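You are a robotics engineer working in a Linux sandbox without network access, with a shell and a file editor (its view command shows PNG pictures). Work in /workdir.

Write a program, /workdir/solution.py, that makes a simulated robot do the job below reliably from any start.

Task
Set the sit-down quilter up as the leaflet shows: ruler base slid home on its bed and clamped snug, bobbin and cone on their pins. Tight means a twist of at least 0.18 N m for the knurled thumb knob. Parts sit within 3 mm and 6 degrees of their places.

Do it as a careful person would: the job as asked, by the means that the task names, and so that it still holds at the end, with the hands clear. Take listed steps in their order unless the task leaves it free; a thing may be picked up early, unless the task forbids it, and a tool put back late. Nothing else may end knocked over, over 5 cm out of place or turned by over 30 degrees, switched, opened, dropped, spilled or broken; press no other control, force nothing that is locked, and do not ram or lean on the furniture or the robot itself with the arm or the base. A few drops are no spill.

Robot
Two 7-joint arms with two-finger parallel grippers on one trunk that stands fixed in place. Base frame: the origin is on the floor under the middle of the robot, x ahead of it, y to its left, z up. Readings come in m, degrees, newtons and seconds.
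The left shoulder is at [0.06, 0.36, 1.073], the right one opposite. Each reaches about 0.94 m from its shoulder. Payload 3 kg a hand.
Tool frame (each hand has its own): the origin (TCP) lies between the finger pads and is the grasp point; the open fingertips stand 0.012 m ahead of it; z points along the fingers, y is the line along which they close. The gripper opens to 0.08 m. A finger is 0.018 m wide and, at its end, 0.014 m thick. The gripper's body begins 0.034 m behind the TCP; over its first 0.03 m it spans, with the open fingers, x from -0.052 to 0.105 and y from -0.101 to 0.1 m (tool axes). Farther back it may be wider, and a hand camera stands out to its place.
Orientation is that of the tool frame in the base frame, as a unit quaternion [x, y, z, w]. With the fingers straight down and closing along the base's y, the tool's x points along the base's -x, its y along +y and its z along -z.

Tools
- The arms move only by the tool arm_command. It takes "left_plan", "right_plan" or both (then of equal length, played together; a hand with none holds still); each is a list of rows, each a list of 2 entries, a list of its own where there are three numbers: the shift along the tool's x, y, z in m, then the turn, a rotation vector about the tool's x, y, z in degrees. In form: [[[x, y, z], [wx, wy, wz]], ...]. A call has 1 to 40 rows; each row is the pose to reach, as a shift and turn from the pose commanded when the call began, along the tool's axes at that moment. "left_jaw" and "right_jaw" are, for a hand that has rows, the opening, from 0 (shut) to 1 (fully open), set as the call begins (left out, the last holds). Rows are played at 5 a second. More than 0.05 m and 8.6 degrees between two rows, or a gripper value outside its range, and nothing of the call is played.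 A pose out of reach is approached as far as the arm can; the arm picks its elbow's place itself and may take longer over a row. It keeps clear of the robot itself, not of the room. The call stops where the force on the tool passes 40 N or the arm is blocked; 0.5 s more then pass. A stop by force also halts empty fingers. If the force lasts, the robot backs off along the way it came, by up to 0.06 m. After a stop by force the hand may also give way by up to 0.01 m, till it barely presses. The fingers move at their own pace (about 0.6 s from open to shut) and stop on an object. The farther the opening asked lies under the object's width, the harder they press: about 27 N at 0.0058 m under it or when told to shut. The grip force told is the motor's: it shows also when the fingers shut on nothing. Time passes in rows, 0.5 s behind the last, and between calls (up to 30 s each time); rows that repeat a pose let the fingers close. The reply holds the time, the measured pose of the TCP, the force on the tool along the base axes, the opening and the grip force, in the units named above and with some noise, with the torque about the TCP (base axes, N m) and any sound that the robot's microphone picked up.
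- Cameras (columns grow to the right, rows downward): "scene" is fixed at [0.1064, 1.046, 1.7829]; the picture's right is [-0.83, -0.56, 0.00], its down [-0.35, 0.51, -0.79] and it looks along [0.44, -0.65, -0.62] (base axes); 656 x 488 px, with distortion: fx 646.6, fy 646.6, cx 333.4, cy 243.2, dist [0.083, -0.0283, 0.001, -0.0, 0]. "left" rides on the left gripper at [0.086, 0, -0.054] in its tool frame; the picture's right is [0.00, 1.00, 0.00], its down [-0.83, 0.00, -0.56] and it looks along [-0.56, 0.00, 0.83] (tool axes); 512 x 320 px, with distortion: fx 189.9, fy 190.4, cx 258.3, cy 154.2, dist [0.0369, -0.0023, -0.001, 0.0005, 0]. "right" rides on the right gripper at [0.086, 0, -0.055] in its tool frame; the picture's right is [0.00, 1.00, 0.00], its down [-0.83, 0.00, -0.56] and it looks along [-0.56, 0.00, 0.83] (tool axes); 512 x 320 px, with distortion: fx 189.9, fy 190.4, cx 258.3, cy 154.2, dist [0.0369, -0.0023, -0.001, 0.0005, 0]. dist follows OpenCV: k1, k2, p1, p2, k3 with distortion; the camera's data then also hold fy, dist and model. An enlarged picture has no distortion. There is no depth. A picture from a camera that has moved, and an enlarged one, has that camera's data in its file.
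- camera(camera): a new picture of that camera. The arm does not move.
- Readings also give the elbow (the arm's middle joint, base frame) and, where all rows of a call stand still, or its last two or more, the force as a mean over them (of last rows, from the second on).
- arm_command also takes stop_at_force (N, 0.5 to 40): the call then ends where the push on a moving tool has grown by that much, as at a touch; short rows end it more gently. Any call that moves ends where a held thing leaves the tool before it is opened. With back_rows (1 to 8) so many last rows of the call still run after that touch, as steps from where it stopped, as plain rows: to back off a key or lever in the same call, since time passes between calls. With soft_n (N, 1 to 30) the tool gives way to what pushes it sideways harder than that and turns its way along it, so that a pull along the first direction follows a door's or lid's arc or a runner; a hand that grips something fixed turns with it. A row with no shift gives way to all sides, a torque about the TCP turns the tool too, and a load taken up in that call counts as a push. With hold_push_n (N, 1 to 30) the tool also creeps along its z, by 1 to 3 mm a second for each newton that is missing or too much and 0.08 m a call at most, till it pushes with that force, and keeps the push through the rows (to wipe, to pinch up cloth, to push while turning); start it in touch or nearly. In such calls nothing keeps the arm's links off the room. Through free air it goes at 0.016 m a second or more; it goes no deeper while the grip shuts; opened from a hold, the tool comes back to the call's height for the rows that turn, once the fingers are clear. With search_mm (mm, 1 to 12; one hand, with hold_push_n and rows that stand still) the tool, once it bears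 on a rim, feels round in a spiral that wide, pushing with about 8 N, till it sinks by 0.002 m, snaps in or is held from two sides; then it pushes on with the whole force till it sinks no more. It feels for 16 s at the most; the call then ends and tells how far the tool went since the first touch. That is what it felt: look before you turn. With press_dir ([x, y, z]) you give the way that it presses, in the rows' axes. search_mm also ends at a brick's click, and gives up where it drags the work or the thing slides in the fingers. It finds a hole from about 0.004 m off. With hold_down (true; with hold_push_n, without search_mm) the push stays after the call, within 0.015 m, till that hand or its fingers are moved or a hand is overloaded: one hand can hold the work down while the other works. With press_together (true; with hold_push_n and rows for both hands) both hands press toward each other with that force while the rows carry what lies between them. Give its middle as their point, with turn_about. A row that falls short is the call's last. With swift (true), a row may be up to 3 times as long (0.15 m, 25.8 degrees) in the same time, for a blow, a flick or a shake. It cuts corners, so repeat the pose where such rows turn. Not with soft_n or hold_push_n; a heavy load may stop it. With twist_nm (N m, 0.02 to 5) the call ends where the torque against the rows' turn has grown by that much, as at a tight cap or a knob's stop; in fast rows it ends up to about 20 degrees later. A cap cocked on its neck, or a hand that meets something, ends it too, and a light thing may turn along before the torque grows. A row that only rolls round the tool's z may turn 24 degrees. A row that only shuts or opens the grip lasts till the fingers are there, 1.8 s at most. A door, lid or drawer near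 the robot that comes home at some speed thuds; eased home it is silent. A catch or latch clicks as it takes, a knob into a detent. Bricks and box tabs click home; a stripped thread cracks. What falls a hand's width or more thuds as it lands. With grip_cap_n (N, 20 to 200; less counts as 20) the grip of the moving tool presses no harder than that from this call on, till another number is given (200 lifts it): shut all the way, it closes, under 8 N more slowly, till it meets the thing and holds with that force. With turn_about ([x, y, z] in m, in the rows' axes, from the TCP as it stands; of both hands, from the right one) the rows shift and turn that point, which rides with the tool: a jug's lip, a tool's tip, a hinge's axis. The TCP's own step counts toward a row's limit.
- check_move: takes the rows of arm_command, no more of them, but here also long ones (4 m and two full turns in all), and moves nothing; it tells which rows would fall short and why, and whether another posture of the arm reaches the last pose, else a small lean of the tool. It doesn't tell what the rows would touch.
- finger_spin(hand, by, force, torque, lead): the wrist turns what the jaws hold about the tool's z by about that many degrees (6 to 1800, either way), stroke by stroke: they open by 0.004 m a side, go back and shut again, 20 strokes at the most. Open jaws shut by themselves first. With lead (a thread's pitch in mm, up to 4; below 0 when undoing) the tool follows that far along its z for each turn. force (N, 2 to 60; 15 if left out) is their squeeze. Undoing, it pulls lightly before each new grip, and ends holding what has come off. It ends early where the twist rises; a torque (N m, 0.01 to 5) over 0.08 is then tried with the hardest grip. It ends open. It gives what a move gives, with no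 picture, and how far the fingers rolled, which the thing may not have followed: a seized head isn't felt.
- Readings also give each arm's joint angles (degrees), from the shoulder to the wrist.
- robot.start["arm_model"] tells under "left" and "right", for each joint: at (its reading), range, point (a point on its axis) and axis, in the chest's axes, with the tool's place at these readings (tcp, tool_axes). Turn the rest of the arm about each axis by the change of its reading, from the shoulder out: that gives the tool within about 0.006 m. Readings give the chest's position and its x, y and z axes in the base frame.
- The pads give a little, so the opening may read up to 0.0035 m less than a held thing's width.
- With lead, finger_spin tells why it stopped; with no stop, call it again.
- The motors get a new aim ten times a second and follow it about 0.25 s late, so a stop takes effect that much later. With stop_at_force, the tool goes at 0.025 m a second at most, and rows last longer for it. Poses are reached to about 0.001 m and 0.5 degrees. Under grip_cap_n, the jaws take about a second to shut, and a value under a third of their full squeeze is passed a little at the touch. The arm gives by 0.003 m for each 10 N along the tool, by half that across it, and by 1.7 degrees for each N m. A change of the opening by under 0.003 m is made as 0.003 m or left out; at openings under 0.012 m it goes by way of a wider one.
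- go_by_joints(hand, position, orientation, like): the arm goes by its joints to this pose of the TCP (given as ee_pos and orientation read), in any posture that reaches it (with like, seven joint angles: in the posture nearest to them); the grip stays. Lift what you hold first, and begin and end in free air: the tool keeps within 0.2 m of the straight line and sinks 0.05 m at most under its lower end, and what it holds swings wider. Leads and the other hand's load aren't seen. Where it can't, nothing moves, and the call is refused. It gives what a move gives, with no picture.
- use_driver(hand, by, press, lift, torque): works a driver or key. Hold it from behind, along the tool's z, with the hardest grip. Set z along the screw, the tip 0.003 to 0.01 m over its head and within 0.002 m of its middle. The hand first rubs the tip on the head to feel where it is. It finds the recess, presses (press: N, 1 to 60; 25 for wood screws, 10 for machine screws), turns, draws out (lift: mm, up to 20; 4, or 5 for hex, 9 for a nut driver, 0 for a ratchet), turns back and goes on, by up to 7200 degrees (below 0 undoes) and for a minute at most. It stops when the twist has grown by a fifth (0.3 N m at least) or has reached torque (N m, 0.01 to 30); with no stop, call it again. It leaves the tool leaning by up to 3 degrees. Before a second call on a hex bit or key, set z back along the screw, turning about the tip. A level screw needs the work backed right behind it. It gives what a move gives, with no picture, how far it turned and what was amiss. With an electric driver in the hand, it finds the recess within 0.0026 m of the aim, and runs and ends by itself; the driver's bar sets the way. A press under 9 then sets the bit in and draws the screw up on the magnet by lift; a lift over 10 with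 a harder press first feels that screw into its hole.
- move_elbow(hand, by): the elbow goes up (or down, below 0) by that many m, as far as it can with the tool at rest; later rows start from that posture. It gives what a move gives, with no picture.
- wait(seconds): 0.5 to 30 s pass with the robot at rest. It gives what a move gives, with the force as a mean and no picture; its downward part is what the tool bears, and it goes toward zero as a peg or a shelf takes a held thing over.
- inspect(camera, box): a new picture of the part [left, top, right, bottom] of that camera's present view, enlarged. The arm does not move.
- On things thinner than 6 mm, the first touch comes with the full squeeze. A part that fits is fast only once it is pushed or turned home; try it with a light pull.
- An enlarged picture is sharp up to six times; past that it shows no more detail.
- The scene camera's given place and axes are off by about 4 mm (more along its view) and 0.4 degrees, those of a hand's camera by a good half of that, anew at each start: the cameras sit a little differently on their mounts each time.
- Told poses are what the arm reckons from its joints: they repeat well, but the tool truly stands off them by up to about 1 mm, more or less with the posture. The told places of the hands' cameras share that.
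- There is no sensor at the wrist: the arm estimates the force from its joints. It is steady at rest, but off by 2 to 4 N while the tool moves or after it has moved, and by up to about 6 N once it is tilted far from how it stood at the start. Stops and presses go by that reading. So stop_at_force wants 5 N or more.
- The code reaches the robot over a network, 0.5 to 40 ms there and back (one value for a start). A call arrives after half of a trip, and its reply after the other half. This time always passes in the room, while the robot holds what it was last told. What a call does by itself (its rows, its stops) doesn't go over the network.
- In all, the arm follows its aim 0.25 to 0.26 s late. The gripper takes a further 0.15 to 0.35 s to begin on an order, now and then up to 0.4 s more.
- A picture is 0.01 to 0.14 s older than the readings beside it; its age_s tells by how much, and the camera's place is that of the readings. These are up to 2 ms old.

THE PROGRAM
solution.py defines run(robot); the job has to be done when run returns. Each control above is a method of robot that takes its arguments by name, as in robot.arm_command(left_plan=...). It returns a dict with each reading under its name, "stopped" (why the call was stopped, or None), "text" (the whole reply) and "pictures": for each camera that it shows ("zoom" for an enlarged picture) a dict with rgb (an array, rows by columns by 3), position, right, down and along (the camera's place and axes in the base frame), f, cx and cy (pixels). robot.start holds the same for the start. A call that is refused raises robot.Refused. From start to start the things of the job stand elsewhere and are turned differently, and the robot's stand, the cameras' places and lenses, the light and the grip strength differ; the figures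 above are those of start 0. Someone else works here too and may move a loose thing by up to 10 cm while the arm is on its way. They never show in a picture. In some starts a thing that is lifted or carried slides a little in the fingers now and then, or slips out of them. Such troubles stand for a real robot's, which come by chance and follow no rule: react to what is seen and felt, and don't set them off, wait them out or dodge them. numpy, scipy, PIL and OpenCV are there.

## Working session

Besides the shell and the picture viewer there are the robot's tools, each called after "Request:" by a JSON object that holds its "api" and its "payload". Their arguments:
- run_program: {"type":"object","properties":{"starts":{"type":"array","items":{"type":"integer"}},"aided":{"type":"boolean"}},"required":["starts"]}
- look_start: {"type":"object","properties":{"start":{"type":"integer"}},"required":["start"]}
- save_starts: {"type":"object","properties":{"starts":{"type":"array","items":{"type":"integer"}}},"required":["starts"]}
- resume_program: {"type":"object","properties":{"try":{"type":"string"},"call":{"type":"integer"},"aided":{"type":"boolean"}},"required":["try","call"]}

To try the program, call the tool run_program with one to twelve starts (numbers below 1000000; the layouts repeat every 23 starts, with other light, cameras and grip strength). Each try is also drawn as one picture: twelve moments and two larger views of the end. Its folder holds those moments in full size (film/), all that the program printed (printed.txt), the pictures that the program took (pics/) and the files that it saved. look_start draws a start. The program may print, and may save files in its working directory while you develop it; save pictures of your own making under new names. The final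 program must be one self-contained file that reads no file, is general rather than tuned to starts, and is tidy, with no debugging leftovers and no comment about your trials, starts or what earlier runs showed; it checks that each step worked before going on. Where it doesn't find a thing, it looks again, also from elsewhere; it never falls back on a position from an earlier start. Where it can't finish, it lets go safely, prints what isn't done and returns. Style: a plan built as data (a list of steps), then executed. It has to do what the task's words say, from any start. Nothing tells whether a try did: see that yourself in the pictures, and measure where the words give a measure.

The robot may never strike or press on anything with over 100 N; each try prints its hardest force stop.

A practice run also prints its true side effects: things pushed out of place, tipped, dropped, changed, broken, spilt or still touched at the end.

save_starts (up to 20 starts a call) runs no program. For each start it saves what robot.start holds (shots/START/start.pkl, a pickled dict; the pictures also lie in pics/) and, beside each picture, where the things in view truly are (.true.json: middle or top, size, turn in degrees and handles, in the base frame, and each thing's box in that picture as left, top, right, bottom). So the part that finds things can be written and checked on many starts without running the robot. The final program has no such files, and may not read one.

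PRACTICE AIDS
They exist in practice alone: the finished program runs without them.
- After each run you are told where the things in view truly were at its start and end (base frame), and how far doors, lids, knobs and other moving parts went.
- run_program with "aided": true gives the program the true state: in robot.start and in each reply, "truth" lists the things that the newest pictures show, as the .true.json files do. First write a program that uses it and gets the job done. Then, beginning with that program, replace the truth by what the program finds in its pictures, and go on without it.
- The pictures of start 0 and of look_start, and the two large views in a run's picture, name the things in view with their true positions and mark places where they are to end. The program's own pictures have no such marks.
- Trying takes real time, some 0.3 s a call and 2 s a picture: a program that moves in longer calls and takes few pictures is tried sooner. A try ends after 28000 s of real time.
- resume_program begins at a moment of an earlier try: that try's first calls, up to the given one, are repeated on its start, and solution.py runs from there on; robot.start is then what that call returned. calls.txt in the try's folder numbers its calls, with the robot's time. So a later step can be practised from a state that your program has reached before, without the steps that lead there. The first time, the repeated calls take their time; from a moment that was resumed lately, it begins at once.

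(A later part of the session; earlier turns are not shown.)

```bash
cd /workdir/dev; cat j_clamp.py k_job.py
```

```text
# ---------------------------------------------------------------- the clamp

class Fitting:
    """How a part goes on to the stud.

    entry is its pose as it meets the stud's tip, in the base's axes. It is pushed on to the given depth,
    and is well on from the depth called enough. It may be twisted so far either way to ease it.
    """

    def __init__(self, entry, grips, depth, enough, twist):
        self.entry, self.grips, self.depth, self.enough, self.twist = entry, grips, depth, enough, twist


THREAD_START, THREAD_END, THREAD_PITCH = 0.018, 0.0254, 0.00125
FITTINGS = {
    JAW: Fitting(aimed((-JAW_THICK, 0.002, 0.025), -X, -Y),
                 [from_above(0.052, 0.002 - JAW_THICK, tilt, (0, y), -90, 10 * abs(y + 0.01) + tilt / 150)
                  for tilt in (-10, -20, -28) for y in (-0.01, 0, -0.02)], 0.039, 0.032, 0),
    WASHER: Fitting(aimed((0, 0, 0), -X, Z),
                    [from_above(0.0218, 0.0008, tilt, cost=tilt / 150) for tilt in (-10, -20, -28)], 0.0135, 0.011, 8),
    KNOB: Fitting(aimed((-KNOB_LENGTH, 0, 0), X, -Z),
                  [Grip(shift(0.004) @ across(0.028, 0.01, tilt, 0).pose, 0.028, cost)
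                   for tilt, cost in ((133, 0), (125, 0.1))], THREAD_START, 0.015, 18)}
JAW_DEPTH = 0.041
KNOB_ON_STUD = [Outline(KNOB.features[0].solids, None, keep=lambda points: points[:, 2] < KNOB_LENGTH - 0.008),
                Outline([WASHER.features[0].solids[0] + KNOB_LENGTH * Z], yellow, KNOB.blocks)]
SQUARING_GRIP = from_above(0.058, 0.0045 - JAW_THICK, -24, (0, 0.014), -90)
# A thumb knob that holds this twist (N m) in so many strokes running is tight; the pads slip soon after.
TWIST, TIGHT_STROKES, MOST_STROKES = 0.3, 5, 140


def stroke(knob, grip, first, last, depth, gain=0.0):
    """Tool poses that turn the knob from one angle to another at a depth on the stud, going deeper by gain."""
    return [knob @ shift(z=depth + k * gain - THREAD_END) @ turn(Z, first + k * (last - first)) @ grip.pose
            for k in np.linspace(0, 1, int(abs(last - first) / 6) + 2)]


class ClampFitter(BaseFitter):
    """Puts jaw, washer and knob on the ruler base's stud and tightens the knob."""

    def on_stud(self, part, base, depth):
        return base @ shift(*STUD) @ shift(depth) @ FITTINGS[part].entry

    def stud_goal(self, part):
        fitting, base = FITTINGS[part], self.on_bed(HOME)
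        return Goal(self.on_stud(part, base, fitting.depth - 0.004), -(fitting.depth + 0.014) * base[:3, 0],
                    (BASE.name, "machine"), fitting.twist)

    def sight_rods(self, hand):
        return self.sight(hand, ROD_ENDS, self.poses[BASE], [STUD, GUIDE], BASE.name)

    def push_on(self, hand, pose, base):
        """Pushes the held part on to the stud; where it misses, looks again and tries a little higher and lower."""
        part, start = hand.part, hand.aim
        spin = frame((inv(self.stud_goal(part).pose) @ pose)[:3, :3])
        for height in (0.0004, 0.0018, -0.001, 0.003, -0.0022):
            def tool(depth, rise=0.0, twist=0.0):
                seat = self.on_stud(part, moved(base, (height + rise) * Z), depth) @ turn(Z, twist) @ spin
                return seat @ inv(hand.seat)

            depth = self.feel_along(hand, tool, FITTINGS[part])
            if depth >= FITTINGS[part].enough:
                hand.go(tool(depth - 0.0005, -0.0012))
                self.release(hand, self.on_stud(part, self.poses[BASE], depth))
                return self.confirm(hand, part, self.on_stud(part, base, depth))
            hand.go(tool(-0.008), start, step=0.003)
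            base = self.sight_rods(hand)
            self.check_hold(hand)
        raise Trouble(f"the {part.name} does not go on to the stud")

    def feel_along(self, hand, tool, fitting):
        """Advances step by step, easing the part where it catches; tells how deep it went freely.

        The loose base tips under a light push, so a catch shows only as a small, steady force.
        """
        def push_at(depth):
            stopped = hand.slide(tool(depth, rise), step=0.001, stop_at_force=8)
            if not hand.holding:
                raise Trouble(f"the {hand.part.name} has left the fingers")
            return np.inf if stopped else -hand.read("mean force") @ self.machine[:3, 0]

        hand.go(tool(-0.008), step=0.008)
        hand.settle(tool(-0.008))
        rise, catches, free_depth = 0.0, 0, 0.0
        unloaded = min(np.median([push_at(depth) for depth in (-0.005, -0.003, -0.001)]), 5)
        for depth in np.linspace(0.0015, fitting.depth, int(fitting.depth / 0.0022) + 2):
            push = push_at(depth) - unloaded
            print("   feel", round(depth * 1000, 1), round(push, 1), np.round(hand.read("mean force"), 1))  # dev
            if push < 3.5:
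                free_depth = depth
            elif depth >= fitting.enough + 0.002 or catches == 2 + int(depth / 0.009):
                return free_depth
            else:
                rise, catches = 0.0007, catches + 1
                hand.slide(*[tool(depth, rise, k * fitting.twist) for k in (-1, 1, 0)], degrees=5)
        return free_depth

    def reach_for_knob(self, depth):
        """Brings up the hand that turns the knob farthest in one stroke.

        Gives the hand, its grip, that twist, and the pose in which it sees the knob end up.
        """
        base = self.poses[BASE]
        knob = self.on_stud(KNOB, base, THREAD_END)
        hands = sorted(self.hands, key=lambda hand: norm(hand.pose[:3, 3] - knob[:3, 3]))
        for hand, twist, grip in itertools.product(hands, (25, 18, 10), FITTINGS[KNOB].grips):
            goal = Goal(knob, -0.008 * base[:3, 0], (BASE.name,), twist)
            paths = sorted(self.put_paths(KNOB, grip, [goal]), key=lambda option: apart(hand.pose, option[1][1])[1])
            for _, path in paths:
                if hand.posture_for(path[-1:] + path)[0] > 0.15:
                    self.stand_by(hand.other)
                    hand.travel(path[-1:] + path, grip.opening)
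                    expected = self.on_stud(KNOB, base, depth)
                    seen = self.sight(hand, KNOB_ON_STUD, expected, [-0.002 * Z, (-0.016, 0, 0.03)], KNOB.name, WASHER.name, BASE.name)
                    miss = seen[:3, 3] - expected[:3, 3] - 0.0003 * base[:3, 1]
                    return hand, grip, twist, moved(path[1] @ inv(grip.pose), miss)
        raise Trouble("no hand can turn the knob")

    def tighten(self, depth=THREAD_START):
        """Screws the knob on stroke by stroke until it is finger tight."""
        hand, grip, twist, knob = self.reach_for_knob(depth)
        start, opening, held = hand.aim, grip.width + 0.008, 0
        hand.go(*stroke(knob, grip, 0, -twist, depth), step=0.008, stop_at_force=15)
        for _ in range(MOST_STROKES):
            hand.aim = moved(hand.aim, 0.3 * (hand.pose[:3, 3] - hand.aim[:3, 3]))
            forth = stroke(knob, grip, -twist, twist, depth, 0.0006)
            hand.send(forth[:1] * 6, 0)
            if abs(hand.gap - grip.width) > 0.004:
                break
            felt = hand.send(forth[1:], twist_nm=TWIST)
            held = held + 1 if felt else 0
            print("   stroke", _, held, round(depth * 1000, 1), hand.read("force"), hand.read("wrist_torque"), hand.read("grasp_force"))  # dev
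            if felt:
                hand.slide(forth[-1], degrees=5)
            if held == TIGHT_STROKES:
                break
            depth = min(depth + THREAD_PITCH * twist / 180, THREAD_END)
            hand.send([hand.aim] * 6 + stroke(knob, grip, twist, -twist, depth), opening)
        hand.fingers(opening)
        hand.go(knob @ grip.pose, start, step=0.012)
        if held < TIGHT_STROKES:
            raise Trouble("the knob does not come tight")
        self.confirm(hand, KNOB, knob)
        for part, depth in ((JAW, JAW_DEPTH), (WASHER, THREAD_END + WASHER_THICK), (KNOB, THREAD_END)):
            self.note(part, self.on_stud(part, self.poses[BASE], depth))

    def ease_knob(self):
        """Undoes the knob by about a quarter turn."""
        hand, grip, twist, knob = self.reach_for_knob(THREAD_END)
        start, back = hand.aim, stroke(knob, grip, twist, -twist, THREAD_END)
        hand.go(knob @ grip.pose, back[0], step=0.008, stop_at_force=15)
        for _ in range(50 // twist):
            hand.send(back[:1] * 6 + back, 0)
            hand.send(back[-1:] * 6 + back[::-1], grip.width + 0.008)
        hand.go(knob @ grip.pose, start, step=0.012)

    def jaw_lean(self):
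        """Looks at the clamp from the front and tells by how many degrees the jaw leans."""
        upright = self.on_stud(JAW, self.poses[BASE], JAW_DEPTH)
        point = JAW.centre(upright)
        eyes = [point + self.machine[:3, :3] @ (-0.17, y, z) for z in (0.02, 0.05, 0.08) for y in (0, 0.05, -0.05)]
        hiders = [block.at(self.poses[part]) for part in (BASE, KNOB) for block in part.blocks[:2]]
        for hand in sorted(self.hands, key=lambda hand: norm(hand.pose[:3, 3] - point)):
            self.stand_by(hand.other)
            if self.face(hand, point, eyes):
                view, seen = hand.look(point, 0.055), upright
                for _ in range(2):
                    seen, share = fit(JAW.features, seen, [view], level(0.004, 0.003, 3, 8), 0.005, hiders)
                print("  jaw", round(share, 2), (seen[:3, 3] - upright[:3, 3]) * 1000, rotation_to(upright, seen))  # dev
                if share > 0.5:
                    return rotation_to(upright, seen)[2]
        raise Trouble("the clamp jaw is not seen on its rods")

    def square_jaw(self):
        """Where the turning knob has rolled the jaw on its rods, eases the knob and pinches the jaw straight."""
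        for tolerance in (2.5, 2.5, 3.5, 5):
            lean = self.jaw_lean()
            if abs(lean) < tolerance:
                return
            self.ease_knob()
            upright, hole = self.on_stud(JAW, self.poses[BASE], JAW_DEPTH), shift(*JAW_HOLES[0][:2])
            leaning, at = upright @ hole @ turn(Z, lean) @ inv(hole), upright @ SQUARING_GRIP.pose
            path = [at @ shift(z=-0.05), at]
            hand = max(self.hands, key=lambda hand: hand.posture_for(path)[0] - norm(hand.pose[:3, 3] - at[:3, 3]))
            self.stand_by(hand.other)
            hand.travel(path, SQUARING_GRIP.opening)
            seen = self.sight(hand, JAW.features, leaning, [(-0.026, 0, 0.001), (0.026, 0, 0.001)], JAW.name)
            if not hand.slide(moved(at, seen[:3, 3] - leaning[:3, 3]), step=0.008, stop_at_force=8):
                hand.fingers(0)
                hand.fingers(SQUARING_GRIP.opening)
            hand.go(path[0], step=0.012)
            self.tighten(THREAD_END)
        raise Trouble("the clamp jaw leans")


# ---------------------------------------------------------------- the job

# For each pin: the seat under it, its length and its outlines.
PIN_OF = {BOBBIN: (BOBBIN_SEAT, BOBBIN_PIN_LENGTH, BOBBIN_PIN), CONE: (CONE_SEAT, CONE_PIN_LENGTH, CONE_PIN)}
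# Where parts may wait (the machine's frame), and how they are set down there.
BESIDE_MACHINE = grid((-0.2, -0.02, 0.02), (-0.55, -0.45, 0.02), (0, 0, 1))
BEFORE_MACHINE = grid((-0.22, -0.12, 0.02), (-0.2, 0.02, 0.02), (0, 0, 1))
BEYOND_BED = grid((-0.17, -0.11, 0.03), (0.16, 0.33, 0.04), (0, 0, 1))
PARKED = {CONE: UPRIGHT, BOBBIN: UPRIGHT, WASHER: UPRIGHT,
          KNOB: [turn(Z, yaw) @ KNOB_LYING for yaw in (0, -35, 35, -70, 70)],
          JAW: [on_plane(0, 0, JAW_THICK, yaw) for yaw in (-90, -130, -50, 90)]}
STOOD_UP = [turn(Z, yaw) @ JAW_STANDING for yaw in (0, -30, 180, -150, -60, -120)]
WORK_SPACE = Block((-0.4, -0.3, 0.04), (0.15, 0.45, 0.3))


class Job(ClampFitter):
    """The steps of the leaflet, and the moving of parts that stand in their way."""

    def use(self, part):
        """The grips and the goal with which a part is fitted."""
        if part in FITTINGS:
            return FITTINGS[part].grips, [self.stud_goal(part)]
        seat, length, _ = PIN_OF[part]
        return CARRY_GRIPS[part], [Goal(self.machine @ shift(*seat), (length + 0.015) * Z, ("pins",))]

    def fitting_cost(self, part, pose):
        """What it takes to fit a part from a pose once the base is on; infinite if it would be in the way there."""
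        if self.poses[BASE][2, 2] < 0 and WORK_SPACE.distance(apply(self.on_machine(pose), part.corners)).min() < 0:
            return np.inf
        poses, things = dict(self.poses), dict(self.room.things)
        self.note(BASE, self.on_bed(HOME))
        self.note(part, pose)
        move = self.plan(part, *self.use(part))
        self.poses, self.room.things = poses, things
        return move.cost if move else np.inf

    def free_spots(self, part):
        """The part's own spot and others on the table, well apart from each other, the clearest and nearest first."""
        pose = self.poses[part]
        points = apply(self.machine, np.vstack([BESIDE_MACHINE, BEFORE_MACHINE, BEYOND_BED]))
        if self.poses[BASE][2, 2] < 0:
            points = points[:-len(BEYOND_BED)]
        room = self.room.clearance(points[:, None] + 0.01 * Z, part.radius, (part.name, "table"))
        costs = 8 * np.maximum(0.06 - room, 0) + 0.5 * norm(points - pose[:3, 3], axis=1)
        spots = [vec(*part.centre(pose)[:2], underside(part, pose))] * (len(PARKED[part]) > 1)
        for index in np.argsort(costs):
            if room[index] > 0.015 and all(norm(points[index] - spot) > 0.05 for spot in spots):
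                spots.append(points[index])
        return spots

    def parking_goals(self, part):
        """Poses at the spot from where a part, first moved there, is fitted most easily."""
        face_down = part is JAW and self.poses[JAW][2, 2] < -0.5
        choices = []
        for spot in self.free_spots(part):
            poses = [frame(self.machine[:3, :3], spot) @ rest for rest in (STOOD_UP if face_down else PARKED[part])]
            goals = [Goal(pose, cost=self.fitting_cost(part, pose)) for pose in poses
                     if self.room.clearance(apply(pose, part.corners), 0, (part.name,), spot[2] + 0.001) > 0.004]
            goals = [goal for goal in goals if goal.cost < np.inf]
            move = self.plan(part, CARRY_GRIPS[part], goals) if goals else None
            if move:
                choices.append((move.cost, goals))
                print("park", part.name, np.round(apply(inv(self.machine), spot), 2), round(move.cost, 2))  # dev
            if len(choices) == 3 or move and move.cost < 2:
                break
        return min(choices, key=lambda choice: choice[0], default=(0, []))[1]

    def make_handy(self, part):
        """Moves a part, if need be, to a spot from where it can be fitted; tells whether it lies at one."""
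        self.locate(part)
        self.drag_out(part)
        if self.fitting_cost(part, self.poses[part]) < np.inf:
            return True
        return self.relocate(part, CARRY_GRIPS[part], self.parking_goals(part))

    def clear_the_way(self):
        """Moves the tall parts out of the work space, and others from where the base would shut them in."""
        for part in (CONE, KNOB, BOBBIN, JAW, WASHER):
            if not self.make_handy(part) and part in (CONE, KNOB):
                raise Trouble(f"the {part.name} cannot be moved out of the way")

    def mount(self, part):
        """Looks at the stud or pin with the empty hand, then brings the part and puts it on."""
        self.locate(part)
        for _ in range(4):
            move = self.plan(part, *self.use(part)) or self.make_handy(part) and self.plan(part, *self.use(part))
            if not move:
                raise Trouble(f"no hand can bring the {part.name} to its place")
            hand, pose = move.hand, move.put[1] @ inv(move.grip.pose)
            self.stand_by(hand.other)
            hand.travel(move.put, move.grip.opening, move.postures[-1])
            holder = self.sight_rods(hand) if part in FITTINGS else self.sight_pin(hand, part)
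            if self.bring(part, move):
                return (self.push_on if part in FITTINGS else self.lower_on)(hand, pose, holder)
        raise Trouble(f"the {part.name} could not be gripped")

    def sight_pin(self, hand, part):
        seat, length, outlines = PIN_OF[part]
        return self.sight(hand, outlines, self.machine, [seat, seat + length * Z], "pins")

    def lower_on(self, hand, pose, machine):
        """Lowers the held part over its pin; where it lands on the pin's tip, feels for the bore."""
        part, start = hand.part, hand.aim
        seat, length, _ = PIN_OF[part]
        for _ in range(3):
            place = frame(pose[:3, :3], apply(machine, seat))
            goal = place @ inv(hand.seat)
            hand.go(moved(goal, (length + 0.004) * Z), step=0.008)
            hand.settle(hand.aim)
            hand.slide(moved(goal, -0.0006 * Z), step=0.002, stop_at_force=8)
            if hand.holding and hand.pose[2, 3] > goal[2, 3] + 0.004:
                hand.send([hand.aim] * 10, hold_push_n=8, search_mm=5, press_dir=(-hand.aim[2, :3]).tolist())
            print("   lowered", (hand.load[:3, 3] - place[:3, 3]) * 1000)  # dev
            if not hand.holding or hand.pose[2, 3] < goal[2, 3] + 0.004:
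                self.release(hand, pose)
                return self.confirm(hand, part, place)
            hand.go(moved(hand.aim, (start[2, 3] - hand.aim[2, 3]) * Z), start, step=0.008)
            machine = self.sight_pin(hand, part)
            self.check_hold(hand)
        raise Trouble(f"the {part.name} does not go on to its pin")

    def stand_clear(self):
        for hand in self.hands:
            self.stand_by(hand)


PLAN = [
    ("find the machine and its parts", Job.take_stock),
    ("clear the way", Job.clear_the_way),
    ("put the ruler base on the bed", Job.put_base_on),
    ("slide the ruler base home", Job.push_home),
    ("put the clamp jaw on its rods", Job.mount, JAW),
    ("put the washer on the stud", Job.mount, WASHER),
    ("put the knob on the stud", Job.mount, KNOB),
    ("tighten the knob", Job.tighten),
    ("set the clamp jaw straight", Job.square_jaw),
    ("see that the ruler base is still home", Job.keep_home),
    ("put the bobbin on its pin", Job.mount, BOBBIN),
    ("put the cone on its pin", Job.mount, CONE),
    ("take the hands clear", Job.stand_clear),
]
TRIES = 4


def attempt(job, action, *arguments):
    """Carries out an action; gives what went wrong, or None."""
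    try:
        action(job, *arguments)
    except Trouble as trouble:
        print("TROUBLE", trouble)  # dev
        return trouble
    return None


def run(robot):
    job = Job(robot)
    for number, (name, *step) in enumerate(PLAN):
        print("STEP", name); save(job, f"step{number}")  # dev
        for _ in range(TRIES):
            trouble = attempt(job, *step)
            if not trouble:
                break
            attempt(job, Job.recover)
        else:
            attempt(job, Job.stand_clear)
            print(f"Stopped: {trouble}. Not done: {'; '.join(name for name, *_ in PLAN[number:])}.")
            return
    print("The quilter is set up.")
```

```bash
cd /workdir/dev; cat h_handle.py i_base.py
```

```text
# ---------------------------------------------------------------- taking and setting down

class Grip:
    """Where the tool stands in a part's frame, how wide the part is there and how little the grip is liked."""

    def __init__(self, pose, width, cost=0.0):
        self.pose, self.width, self.cost = pose, width, cost
        self.opening = max(width + 0.011, 0.03)


def from_above(width, tips, tilt, at=(0, 0), yaw=0, cost=0.0):
    """A grip whose fingertips go down to the given height; a positive tilt raises the camera."""
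    tool = turn(Z, yaw) @ DOWN @ turn(Y, tilt)
    anchor = apply(tool, (-0.006 * np.sin(np.radians(2 * tilt)), 0, 0.012))
    lowest = apply(tool, [(x, 0, 0.012) for x in (-0.009, 0.009)])[:, 2].min()
    return Grip(moved(tool, (at[0] - anchor[0], at[1] - anchor[1], tips - lowest)), width, cost + abs(tilt) / 200)


def across(width, height, tilt, short=0.003, cost=0.0):
    """A grip on a turned part at a height of its axis, with the TCP short of the axis."""
    return Grip(shift(z=height) @ DOWN @ turn(Y, tilt) @ shift(z=-short), width, cost)


class Goal:
    """A pose for a part.

    lead is the way back from it to where its approach begins, near names the things that it is fitted to,
    and twist is how far it must be possible to turn it there about its axis.
    """

    def __init__(self, pose, lead=0.015 * Z, near=(), twist=0, cost=0.0):
        self.pose, self.lead, self.near, self.twist, self.cost = pose, lead, near, twist, cost

    def path(self, pose, grip):
        at = pose @ grip.pose
        twisted = [pose @ turn(Z, k * self.twist) @ grip.pose for k in (-1, 1, 0) if self.twist]
        return [moved(at, self.lead), at, *twisted, at @ shift(z=-0.04)]


TILTS = (0, 15, -15, 30, -28, 45, -45, 60)
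CARRY_GRIPS = {
    BOBBIN: [from_above(0.025, 0.0012, tilt) for tilt in TILTS + (66,)],
    WASHER: [from_above(0.0218, 0.0008, tilt) for tilt in TILTS[:5]],
    KNOB: [from_above(0.015, KNOB_HEAD + 0.008, tilt) for tilt in TILTS] + [
        across(0.015, 0.037, 70, 0.002), across(0.028, 0.01, 90), across(0.028, 0.01, -90)],
    CONE: [from_above(0.0216, 0.0885, tilt) for tilt in TILTS] + [
        across(0.041, 0.06, tilt, cost=0.5) for tilt in (65, 90, -65, -90)],
    JAW: [from_above(0.052, 0.0012 - JAW_THICK, tilt, (0, y), yaw, abs(y) * 5)
          for tilt in TILTS[:6] for yaw in (90, -90) for y in (0, -0.02, 0.02)]}
CARRY_GRIPS[JAW] += [Grip(side @ from_above(0.052, 0.001 - JAW_THICK, tilt, (0, 0.018), 90).pose, 0.052, 0.3)
                     for side in (np.eye(4), JAW_FLIP) for tilt in (45, 52)]
Move = collections.namedtuple("Move", "cost hand grip postures pick put")


def spins(part, pose):
    """The poses in which a part looks the same."""
    if not part.turned:
        return [pose]
    return [pose @ twin @ turn(Z, yaw) for twin in UPRIGHT + part.twins for yaw in range(0, 360, 15)]


class Handler(Bench):
    """Picks parts up, keeps track of how they sit in the fingers, and sets them down."""

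    def roomy(self, paths, cost, *surroundings):
        """Those of the paths that leave the hand room, as (cost, path)."""
        rooms = self.room.hand_room([path[1] for path in paths], *surroundings)
        kept = np.flatnonzero(rooms > 0.003)
        if len(kept):
            rooms[kept] = self.room.hand_room([along(paths[i]) for i in kept], *surroundings).min(1)
        return [(cost + max(1 - room / 0.014, 0), path) for path, room in zip(paths, rooms) if room > 0.003]

    def pick_paths(self, part, grip):
        """Ways in, along the fingers or from straight above, each with the lift that follows."""
        found, floor = [], underside(part, self.poses[part])
        for upright in (0, 1):
            paths = []
            for pose in spins(part, self.poses[part]):
                at = pose @ grip.pose
                back = Z if upright else -at[:3, 2]
                paths.append([moved(at, 0.07 * back), at, moved(at, 0.016 * Z)])
            found += self.roomy(paths, 0.15 * upright, grip.opening, (part.name,), floor, ("risers",))
        return found

    def put_paths(self, part, grip, goals):
        found = []
        for goal in goals:
            paths = [goal.path(pose, grip) for pose in spins(part, goal.pose)]
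            floor = underside(part, goal.pose) if goal.lead[2] > 0.01 else TABLE
            found += self.roomy(paths, goal.cost, grip.width + 0.012, (part.name,), floor, goal.near)
        return found

    def plan(self, part, grips, goals, hands=None):
        """The cheapest move that brings a part to one of the goals, or None."""
        queue, tolls, moves, tries = [], {}, [], 0
        for grip in grips:
            picks = self.pick_paths(part, grip)
            puts = self.put_paths(part, grip, goals) if picks else []
            for (pick_cost, pick), (put_cost, put), hand in itertools.product(picks, puts, hands or self.hands):
                turning = np.arccos(np.clip((np.sum(pick[1][:3, :3] * put[1][:3, :3]) - 1) / 2, -1, 1))
                reach = sum(abs(path[1][1, 3] - hand.kin.shoulder[1, 3]) for path in (pick, put))
                cost = grip.cost + pick_cost + put_cost + turning / 5 + reach / 4
                queue.append((cost, len(queue), 0, hand, grip, pick, put))
        heapq.heapify(queue)
        while queue and tries < (6 if moves else 16):
            cost, number, checked, hand, grip, pick, put = heapq.heappop(queue)
            if moves and cost + 0.7 * apart(pick[1], put[1])[0] + 0.15 > moves[0].cost:
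                break
            if checked < 2:
                path = (pick, put)[checked]
                if (hand, id(path)) not in tolls:
                    tolls[hand, id(path)] = 1 - hand.posture_for(path)[0]
                if tolls[hand, id(path)] < 0.8:
                    heapq.heappush(queue, (cost + tolls[hand, id(path)], number, checked + 1, hand, grip, pick, put))
                continue
            tries += 1
            load = apply(inv(grip.pose), part.corners)
            for toll, way in self.room.ways(pick[-1], put[0], grip.width, load, (part.name,)):
                postures = hand.postures_along(way[1:], put, pick)
                if postures is not None:
                    moves = sorted(moves + [Move(cost + toll, hand, grip, postures, pick, put)], key=lambda m: m.cost)
                    break
        if moves: print("plan", part.name, moves[0].hand.side, round(moves[0].cost, 2), tries, np.round([moves[0].pick[1][:3, 2], moves[0].put[1][:3, 2]], 2).tolist())  # dev
        return moves[0] if moves else None

    def close_in(self, hand, part, grip, lead):
        """Approaches a part while watching it; tells whether it still lies where it was seen."""
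        views = []
        for share_of_way in (1, 0.45):
            pose = self.poses[part]
            if views:
                hand.go(moved(pose @ grip.pose, share_of_way * lead), step=0.02)
            views.append(hand.look(part.centre(pose), 1.3 * part.radius + 0.012))
            pose, share = fit(part.features, pose, views, level(0.006, 0.001, 4), 0.006, self.hiders(part.name))
            certainty = evidence(part.features, pose, views[-1:], 0.0015, self.hiders(part.name))
            print("  close", part.name, round(share, 2), round(certainty, 2), pose[:3, 3] - self.poses[part][:3, 3])  # dev
            if share < (0.35 if certainty > 0.35 else 0.55):
                return False
            upright = part.turned and abs(pose[2, 2]) > 0.9
            self.note(part, frame(self.poses[part][:3, :3], pose[:3, 3]) if upright else pose)
        return True

    def look_again(self, hand, part):
        self.forget(part)
        if not self.search(part, [hand.look(part.centre(self.poses[part]), part.radius + 0.11)], hand):
            self.find(part)

    def bring(self, part, move):
        """Picks a part up and carries it to where its approach begins; if it is gone, finds it again and says no."""
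        _, hand, grip, postures, pick, put = move
        self.note(part, pick[1] @ inv(grip.pose))
        self.stand_by(hand.other)
        hand.travel(pick, grip.opening, postures[0])
        if self.close_in(hand, part, grip, pick[0][:3, 3] - pick[1][:3, 3]) and self.grasp(hand, part, grip):
            hand.go(moved(hand.aim, pick[2][:3, 3] - pick[1][:3, 3]), step=0.008)
            self.check_hold(hand)
            hand.carry(put)
            self.check_hold(hand)
            return True
        hand.go(pick[0], opening=grip.opening)
        self.look_again(hand, part)
        return False

    def relocate(self, part, grips, goals, hands=None):
        """Sets a part down at one of the goals; tells whether a hand could."""
        for _ in range(4):
            move = self.plan(part, grips, goals, hands)
            if not move:
                return False
            if self.bring(part, move):
                self.put_down(move.hand, move.put[1] @ inv(move.grip.pose))
                return True
        raise Trouble(f"the {part.name} could not be gripped")

    def within_grasp(self, part):
        """Whether a hand can easily pick the part up where it lies."""
        return any(hand.posture_for(path)[0] > 0.25 + cost / 4 for grip in CARRY_GRIPS[part]
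                   for cost, path in self.pick_paths(part, grip) for hand in self.hands)

    def presses(self, part):
        """The best ways to set the shut fingers' tips on top of a part, as (hand, tool pose)."""
        pose, found = self.poses[part], []
        top = shift(*part.centre(pose)[:2], max(block.at(pose).top for block in part.blocks))
        for roll in (0, -7, 7):
            tools = [top @ turn(Z, yaw) @ turn(X, roll) @ from_above(0, 0, tilt, (0, 0.009 * np.sign(roll))).pose
                     for tilt in (0, 25, 40, 48, 54, 58) for yaw in range(0, 360, 4)]
            for tool, room in zip(tools, self.room.hand_room(tools, 0, (part.name,))):
                for hand in self.hands if room > 0.002 else ():
                    rating = min(room / 0.012, hand.posture_for([tool])[0])
                    found += [(rating - abs(roll) / 35, hand, tool)] * bool(rating > 0.15)
        return [press[1:] for press in sorted(found, key=lambda press: -press[0])[:40]]

    def drag_path(self, part):
        """A hand and a path to draw a part along to where it can be picked up, or None."""
        pose, presses = self.poses[part], self.presses(part)
        for length, heading in itertools.product((0.04, 0.08, 0.12, 0.16, 0.2), range(0, 360, 15)):
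            way = length * (self.machine @ turn(Z, heading))[:3, 0]
            track = part.centre(pose) + np.linspace(0, 1, 20)[:, None, None] * way
            room = self.room.clearance(track, part.radius, (part.name, "table"), track[0, 0, 2])
            if room.min() < min(room[0] - 0.001, 0.004) or track[-1, 0, 0] < self.room.table_front + 0.04:
                continue
            options = []
            for hand, at in presses:
                for back in (-at[:3, 2], unit(way) + 0.3 * Z):
                    path = [moved(at, 0.06 * back), moved(at, 0.005 * Z), at, moved(at, way), moved(at, way - 0.04 * at[:3, 2])]
                    room = self.room.hand_room(along(along(path)), 0, (part.name,)).min()
                    if room > 0.002 and len(options) < 8:
                        options.append((min(room / 0.012, hand.posture_for(path)[0]), hand, path))
            best = max(options, key=lambda option: option[0], default=[0])
            self.note(part, moved(pose, way))
            helps = best[0] > 0.15 and self.within_grasp(part)
            self.note(part, pose)
            if helps:
                print("drag", part.name, best[1].side, round(best[0], 2), np.round(way, 2), np.round(best[2][1][:3, 1:3].T, 2).tolist())  # dev
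                return best[1:]
        return None

    def drag_out(self, part):
        """Draws a part out of a spot where no hand can close on it."""
        for _ in range(6):
            found = not self.within_grasp(part) and self.drag_path(part)
            if not found:
                return
            hand, path = found
            start, _, at, end, _ = path
            grip = Grip(inv(self.poses[part]) @ at, 0)
            self.stand_by(hand.other)
            hand.travel(path, 0)
            if self.close_in(hand, part, grip, start[:3, 3] - at[:3, 3]):
                at_part = self.poses[part] @ grip.pose
                hand.slide(moved(at_part, 0.002 * Z), step=0.008, stop_at_force=8)
                hand.slide(moved(at_part, -0.008 * Z), step=0.001, stop_at_force=7)
                pressed = moved(hand.aim, -0.0025 * Z)
                hand.slide(pressed, moved(pressed, end[:3, 3] - at[:3, 3]), step=0.005, stop_at_force=20)
                self.note(part, moved(self.poses[part], (hand.aim[:3, 3] - at_part[:3, 3]) * (1, 1, 0)))
                hand.go(moved(hand.aim, 0.008 * Z), step=0.005)
                start = hand.aim @ shift(z=-0.035)
            hand.go(start, opening=0.03)
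            self.look_again(hand, part)

    def grasp(self, hand, part, grip):
        goal = self.poses[part] @ grip.pose
        if hand.slide(goal, step=0.008, stop_at_force=12):
            return False
        hand.settle(goal)
        hand.fingers(0)
        if not -0.004 < hand.gap - grip.width < 0.0015:
            hand.fingers(grip.opening)
            return False
        seat = inv(hand.pose) @ self.poses[part]
        hand.part, hand.width, hand.trail = part, hand.gap, []
        hand.seat = moved(seat, Y * (inv(grip.pose)[1, 3] - seat[1, 3]))
        self.forget(part)
        return True

    def check_hold(self, hand):
        """Looks at how the part sits between the fingers and takes note of any slip."""
        part, pose = hand.part, hand.load
        if not hand.holding:
            raise Trouble(f"the {part.name} has left the fingers")
        if part is BASE:
            return
        view = hand.look(part.centre(pose), 1.3 * part.radius + 0.008)
        features, tool = part.features + part.marks, hand.pose
        kept, share = fit(features, pose, [view], vec(0.0002, 0.0002, 0.0002, 0.2, 0.2, 0.2), 0.001, about=tool)
        slid, slid_share = fit(features, pose, [view], vec(0.002, 0.0003, 0.002, 0.5, 4, 0.5), 0.005, about=tool)
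        print("  hold", part.name, *[f"{s:.2f} {np.round((apply(inv(tool), part.centre(p)) - part.centre(hand.seat)) * 1000, 1)} {np.round(rotation_to(hand.seat, inv(tool) @ p) @ hand.seat[:3, :3].T, 1)}" for s, p in ((share, kept), (slid_share, slid))])  # dev
        hand.seat = inv(tool) @ (slid if slid_share > share + 0.15 else kept)

    def sight(self, hand, features, pose, points, *skip):
        """The pose of something as the hand, in its present posture, sees it from both sides and past what it holds."""
        start, views, points = hand.aim, [], apply(pose, points)
        hiders = self.hiders(*skip)
        for side in (-1, 1):
            for aside, back in ((0.05, 0.015), (0.035, 0.03), (0.03, 0.06), (0.03, 0.09), (0.015, 0.01), (0.02, 0.12), (0, 0)):
                station = start @ shift(0, side * aside, -back)
                load = [block.at(station @ hand.seat) for block in hand.part.blocks] if hand.part else []
                eye = apply(station, hand.mount[:3, 3])
                if not any(block.hides(eye, points).any() for block in load + hiders) and hand.just_ahead([station], 0.15, 0.015):
                    hand.go(station, step=0.02)
                    views.append(hand.look(points.mean(0), 0.022 + norm(points[0] - points[-1]) / 2))
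                    views[-1].hiders += load
                    hand.go(start, step=0.02)
                    break
        seen, share = pinpoint(features, pose, views, hiders)
        print("  sight", len(views), round(share, 2), np.round((apply(seen @ inv(pose), points[0]) - points[0]) * 1000, 1), np.round(rotation_to(pose, seen), 2))  # dev
        return seen if share > 0.45 else pose

    def release(self, hand, pose):
        """Lets go of the held part at a pose and draws the hand back."""
        hand.fingers(hand.width + 0.012)
        self.note(hand.part, pose)
        hand.part = None
        hand.go(hand.aim @ shift(z=-0.04), step=0.012)

    def put_down(self, hand, pose):
        """Lowers the held part on to its support and lets it go."""
        goal = pose @ inv(hand.seat)
        hand.go(moved(goal, 0.007 * Z), step=0.012)
        hand.slide(moved(goal, -0.001 * Z), step=0.002, stop_at_force=8)
        self.release(hand, pose)

    def confirm(self, hand, part, pose):
        """Checks that a part which was let go is seen at a pose, from where the hand stands or from the front."""
        point, hiders = part.centre(pose), self.hiders(part.name)
        eyes = [point + self.machine[:3, :3] @ (-0.13, y, z) for z in (0.1, 0.16) for y in (0, 0.06, -0.06)]
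        for again in (False, True):
            if not again or self.face(hand, point, eyes):
                view = hand.look(point, 1.3 * part.radius + 0.012)
                seen, share = fit(part.features, pose, [view], level(0.002, 0.001, 4, 4), 0.005, hiders)
                certainty = evidence(part.features, seen, [view], 0.0015, hiders)
                print("  confirm", part.name, round(share, 2), round(certainty, 2), np.round((part.centre(seen) - point) * 1000, 1), np.round(rotation_to(pose, seen), 1))  # dev
                if min(share, certainty) > 0.3 and norm(part.centre(seen) - point) < 0.006:
                    return
        self.forget(part)
        raise Trouble(f"the {part.name} is not seen in its place")

    def recover(self):
        """Empties the hands after a mishap: what they still hold goes back the way it came."""
        for hand in self.hands:
            if hand.holding:
                hand.hop_along(hand.trail[::-1])
                self.put_down(hand, self.poses[hand.part])
            elif hand.part:
                self.poses[hand.part] = shift(*hand.part.centre(hand.load)[:2], TABLE) @ hand.part.stances[0][0]
                hand.part = None
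            back = hand.aim @ shift(z=-0.04)
            here, there = self.room.hand_room([hand.aim, back], hand.gap)
            if here < min(there, 0.01):
                hand.slide(back, step=0.01, stop_at_force=15)


# ---------------------------------------------------------------- the ruler base

ROD_GRIPS = [Grip(aimed((0.005, -0.0476, STUD[2]), Z, side * X), 0.027) for side in (-1, 1)]
EDGE_GRIP = Grip(shift(-0.057, -0.028, PLATE / 2) @ turn(Z, 10) @ aimed((0, 0, 0), X, -Y), PLATE)
# How far off the bed's end the base is: before it goes on, where the hand lets go of it, and at home.
OFF_BED, HALF_ON, HOME = 0.155, 0.01, -0.0346


class BaseFitter(Handler):
    """Turns the ruler base over and slides it on to the bed."""

    def on_bed(self, y, x=0.0, z=0.0):
        return self.machine @ shift(x, y, BED_TOP + z)

    def edge_path(self, base):
        at = base @ EDGE_GRIP.pose
        return [at @ shift(z=-0.05), at, moved(at, 0.05 * Z)]

    def flip_postures(self, base):
        """Postures that lift the base and roll it over while it hangs, so that its weight cannot twist it."""
        path = self.edge_path(base)
        start, end = (self.on_bed(y, 0, 0.003) @ EDGE_GRIP.pose for y in (OFF_BED, HALF_ON))
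        hanging = self.machine @ on_plane(-0.08, 0.24, 0.22, 70) @ aimed((0, 0, 0), X, Y) @ turn(X, 72)
        halfway = self.machine @ on_plane(-0.08, 0.19, BED_TOP + 0.006, 45) @ frame(EDGE_GRIP.pose[:3, :3])
        stations = [path[-1], hanging, hanging @ turn(Z, 90), hanging @ turn(Z, 180), halfway, start]
        way = [pose for a, b in zip(stations, stations[1:]) for pose in between(a, b, 0.05, 18)]
        return self.left.postures_along(way, [start, end], path)

    def bring_to_edge(self):
        """Lays the upturned base over the table's edge, where its plate can be gripped."""
        places = [self.machine @ on_plane(self.table_front - 0.021, y, PLATE, yaw) @ turn(X, 180)
                  @ shift(*-EDGE_GRIP.pose[:2, 3]) for y in (0.22, 0.25, 0.28) for yaw in (55, 50, 60, 45, 70)]
        if any(np.less(apart(place, self.poses[BASE]), (0.008, 6)).all() for place in places):
            return
        for place in places:
            room = self.room.clearance(apply(place, BASE.corners), 0, (BASE.name, "table"))
            if room > 0.01 and self.flip_postures(place) is not None:
                if self.relocate(BASE, ROD_GRIPS, [Goal(place)], [self.left]):
                    self.left.go(moved(self.left.aim, 0.11 * Z))
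                    return self.look_again(self.left, BASE)
        raise Trouble("the ruler base cannot be brought to the table's edge")

    def turn_over(self):
        """Takes the base by its edge and brings it, right side up, before the bed's free end."""
        hand, path = self.left, self.edge_path(self.poses[BASE])
        postures = self.flip_postures(self.poses[BASE])
        if postures is None:
            raise Trouble("the left arm cannot turn the ruler base over")
        hand.travel(path, EDGE_GRIP.opening, postures[0])
        if not self.grasp(hand, BASE, EDGE_GRIP):
            hand.go(path[0])
            self.forget(BASE)
            raise Trouble("the ruler base's edge could not be gripped")
        hand.go(path[2], step=0.008)
        hand.hop_along(postures[2:])
        self.check_hold(hand)

    def sight_plate(self, base, freedom):
        """Looks down on the bed and gives the base's pose. While the bed is bare, renews the machine's pose too."""
        hand, middle = self.right, apply(self.machine, (0, 0, BED_TOP))
        eyes = apply(self.machine, [(-0.13, -0.06, 0.4), (-0.17, -0.1, 0.4), (-0.2, -0.14, 0.38), (-0.2, -0.06, 0.3)])
        if not self.face(hand, middle, eyes):
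            raise Trouble("the right hand cannot look at the bed")
        views = [hand.look(apply(base, BASE.middle), 0.14), hand.look(middle, 0.07)]
        hiders = [block.at(self.left.pose) for block in self.left.finger_blocks() + [CAMERA]] + self.hiders(BASE.name)
        bare = self.left.holding
        machine, share = fit([NEEDLE_PLATE if bare else NEEDLE_TOP], self.machine, views, level(0.004), 0.006)
        seen, base_share = fit([PLATE_TOP], base, views, freedom, 0.008, hiders, shift(*apply(base, EDGE_GRIP.pose[:3, 3])))
        print("  needle", round(share, 2), self.on_machine(machine)[:3, 3] * 1000)  # dev
        print("  plate", round(base_share, 2), apply(inv(base), seen[:3, 3]) * 1000, rotation_to(base, seen), (inv(machine) @ seen)[:3, 3] * 1000)  # dev
        if min(share, base_share) < 0.4:
            raise Trouble("the ruler base is not seen at the bed")
        if bare:
            self.place_machine(machine)
        return self.machine @ inv(machine) @ seen

    def slide_on(self):
        """Slides the held base along the bed until it rests there."""
        hand = self.left
        for x, z in ((0.0005, 0.0012), (0.0015, 0.002), (0.0015, 0), (-0.0005, 0.003)):
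            seen = self.sight_plate(hand.load, level(0.006, 0.0005, 4, 0.3))
            if not np.less(apart(seen, hand.load), (0.0015, 0.8)).all():
                hand.seat = inv(hand.pose) @ seen
            start, *way = (pose @ inv(hand.seat) for pose in (
                self.on_bed(OFF_BED, x, z + 0.002), self.on_bed(0.128, x, z + 0.002), self.on_bed(0.118, x, z),
                self.on_bed(HALF_ON, x, z), self.on_bed(HALF_ON)))
            hand.go(start, step=0.01)
            hand.settle(start)
            if not hand.slide(*way, step=0.005, stop_at_force=12) or self.on_machine(hand.load)[1, 3] < HALF_ON + 0.02:
                return self.let_go_of_plate()
            hand.go(moved(hand.aim, (start[1, 3] - hand.aim[1, 3]) * Y), start, step=0.008)
        raise Trouble("the ruler base does not go on to the bed")

    def let_go_of_plate(self):
        hand, pose = self.left, self.left.load
        hand.fingers(0.024)
        hand.part = None
        self.note(BASE, pose)
        hand.go(moved(hand.aim, self.machine[:3, :3] @ (-0.05, 0.005, 0)), step=0.012)

    def put_base_on(self):
        self.locate(BASE)
        self.bring_to_edge()
        self.turn_over()
        self.slide_on()
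        self.stand_by(self.right)

    def push_home(self):
        """Pushes the base along the bed by its shut end until its slot meets the needle plate."""
        def pusher(y, z=0.0):
            return self.on_bed(y + SHUT_END + 0.009, 0, z) @ turn(Y, -tilt) @ aimed((0, 0, 0.005), -Z, Y)

        hand, begin = self.left, self.on_machine(self.poses[BASE])[1, 3] + 0.015
        for tilt in (0, 20, 35, 50):
            path = [pusher(begin, 0.04), pusher(begin), pusher(HOME), pusher(HOME + 0.01), pusher(HOME + 0.01, 0.05)]
            if hand.posture_for(path)[0] > 0.5:
                break
        self.stand_by(self.right)
        hand.travel(path, 0)
        hand.go(path[1])
        hand.slide(pusher(HOME + 0.004), step=0.005, stop_at_force=12)
        hand.slide(pusher(HOME - 0.004), step=0.001, stop_at_force=7)
        reached = max(self.on_machine(hand.pose)[1, 3] - SHUT_END - 0.009, HOME)
        hand.go(pusher(reached + 0.01), pusher(reached + 0.01, 0.05))
        self.note(BASE, self.on_bed(reached))
        if not self.is_home():
            raise Trouble("the ruler base is not home")

    def is_home(self):
        self.stand_by(self.left)
        self.note(BASE, self.sight_plate(self.poses[BASE], level(0.004, 0, 1)))
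        x, y, _ = apply(inv(self.on_bed(HOME)), self.poses[BASE][:3, 3])
        return abs(x) < 0.0025 and y < 0.0015

    def keep_home(self):
        """Pushes the base home again if the work on its clamp has shifted it."""
        if not self.is_home():
            self.push_home()
```

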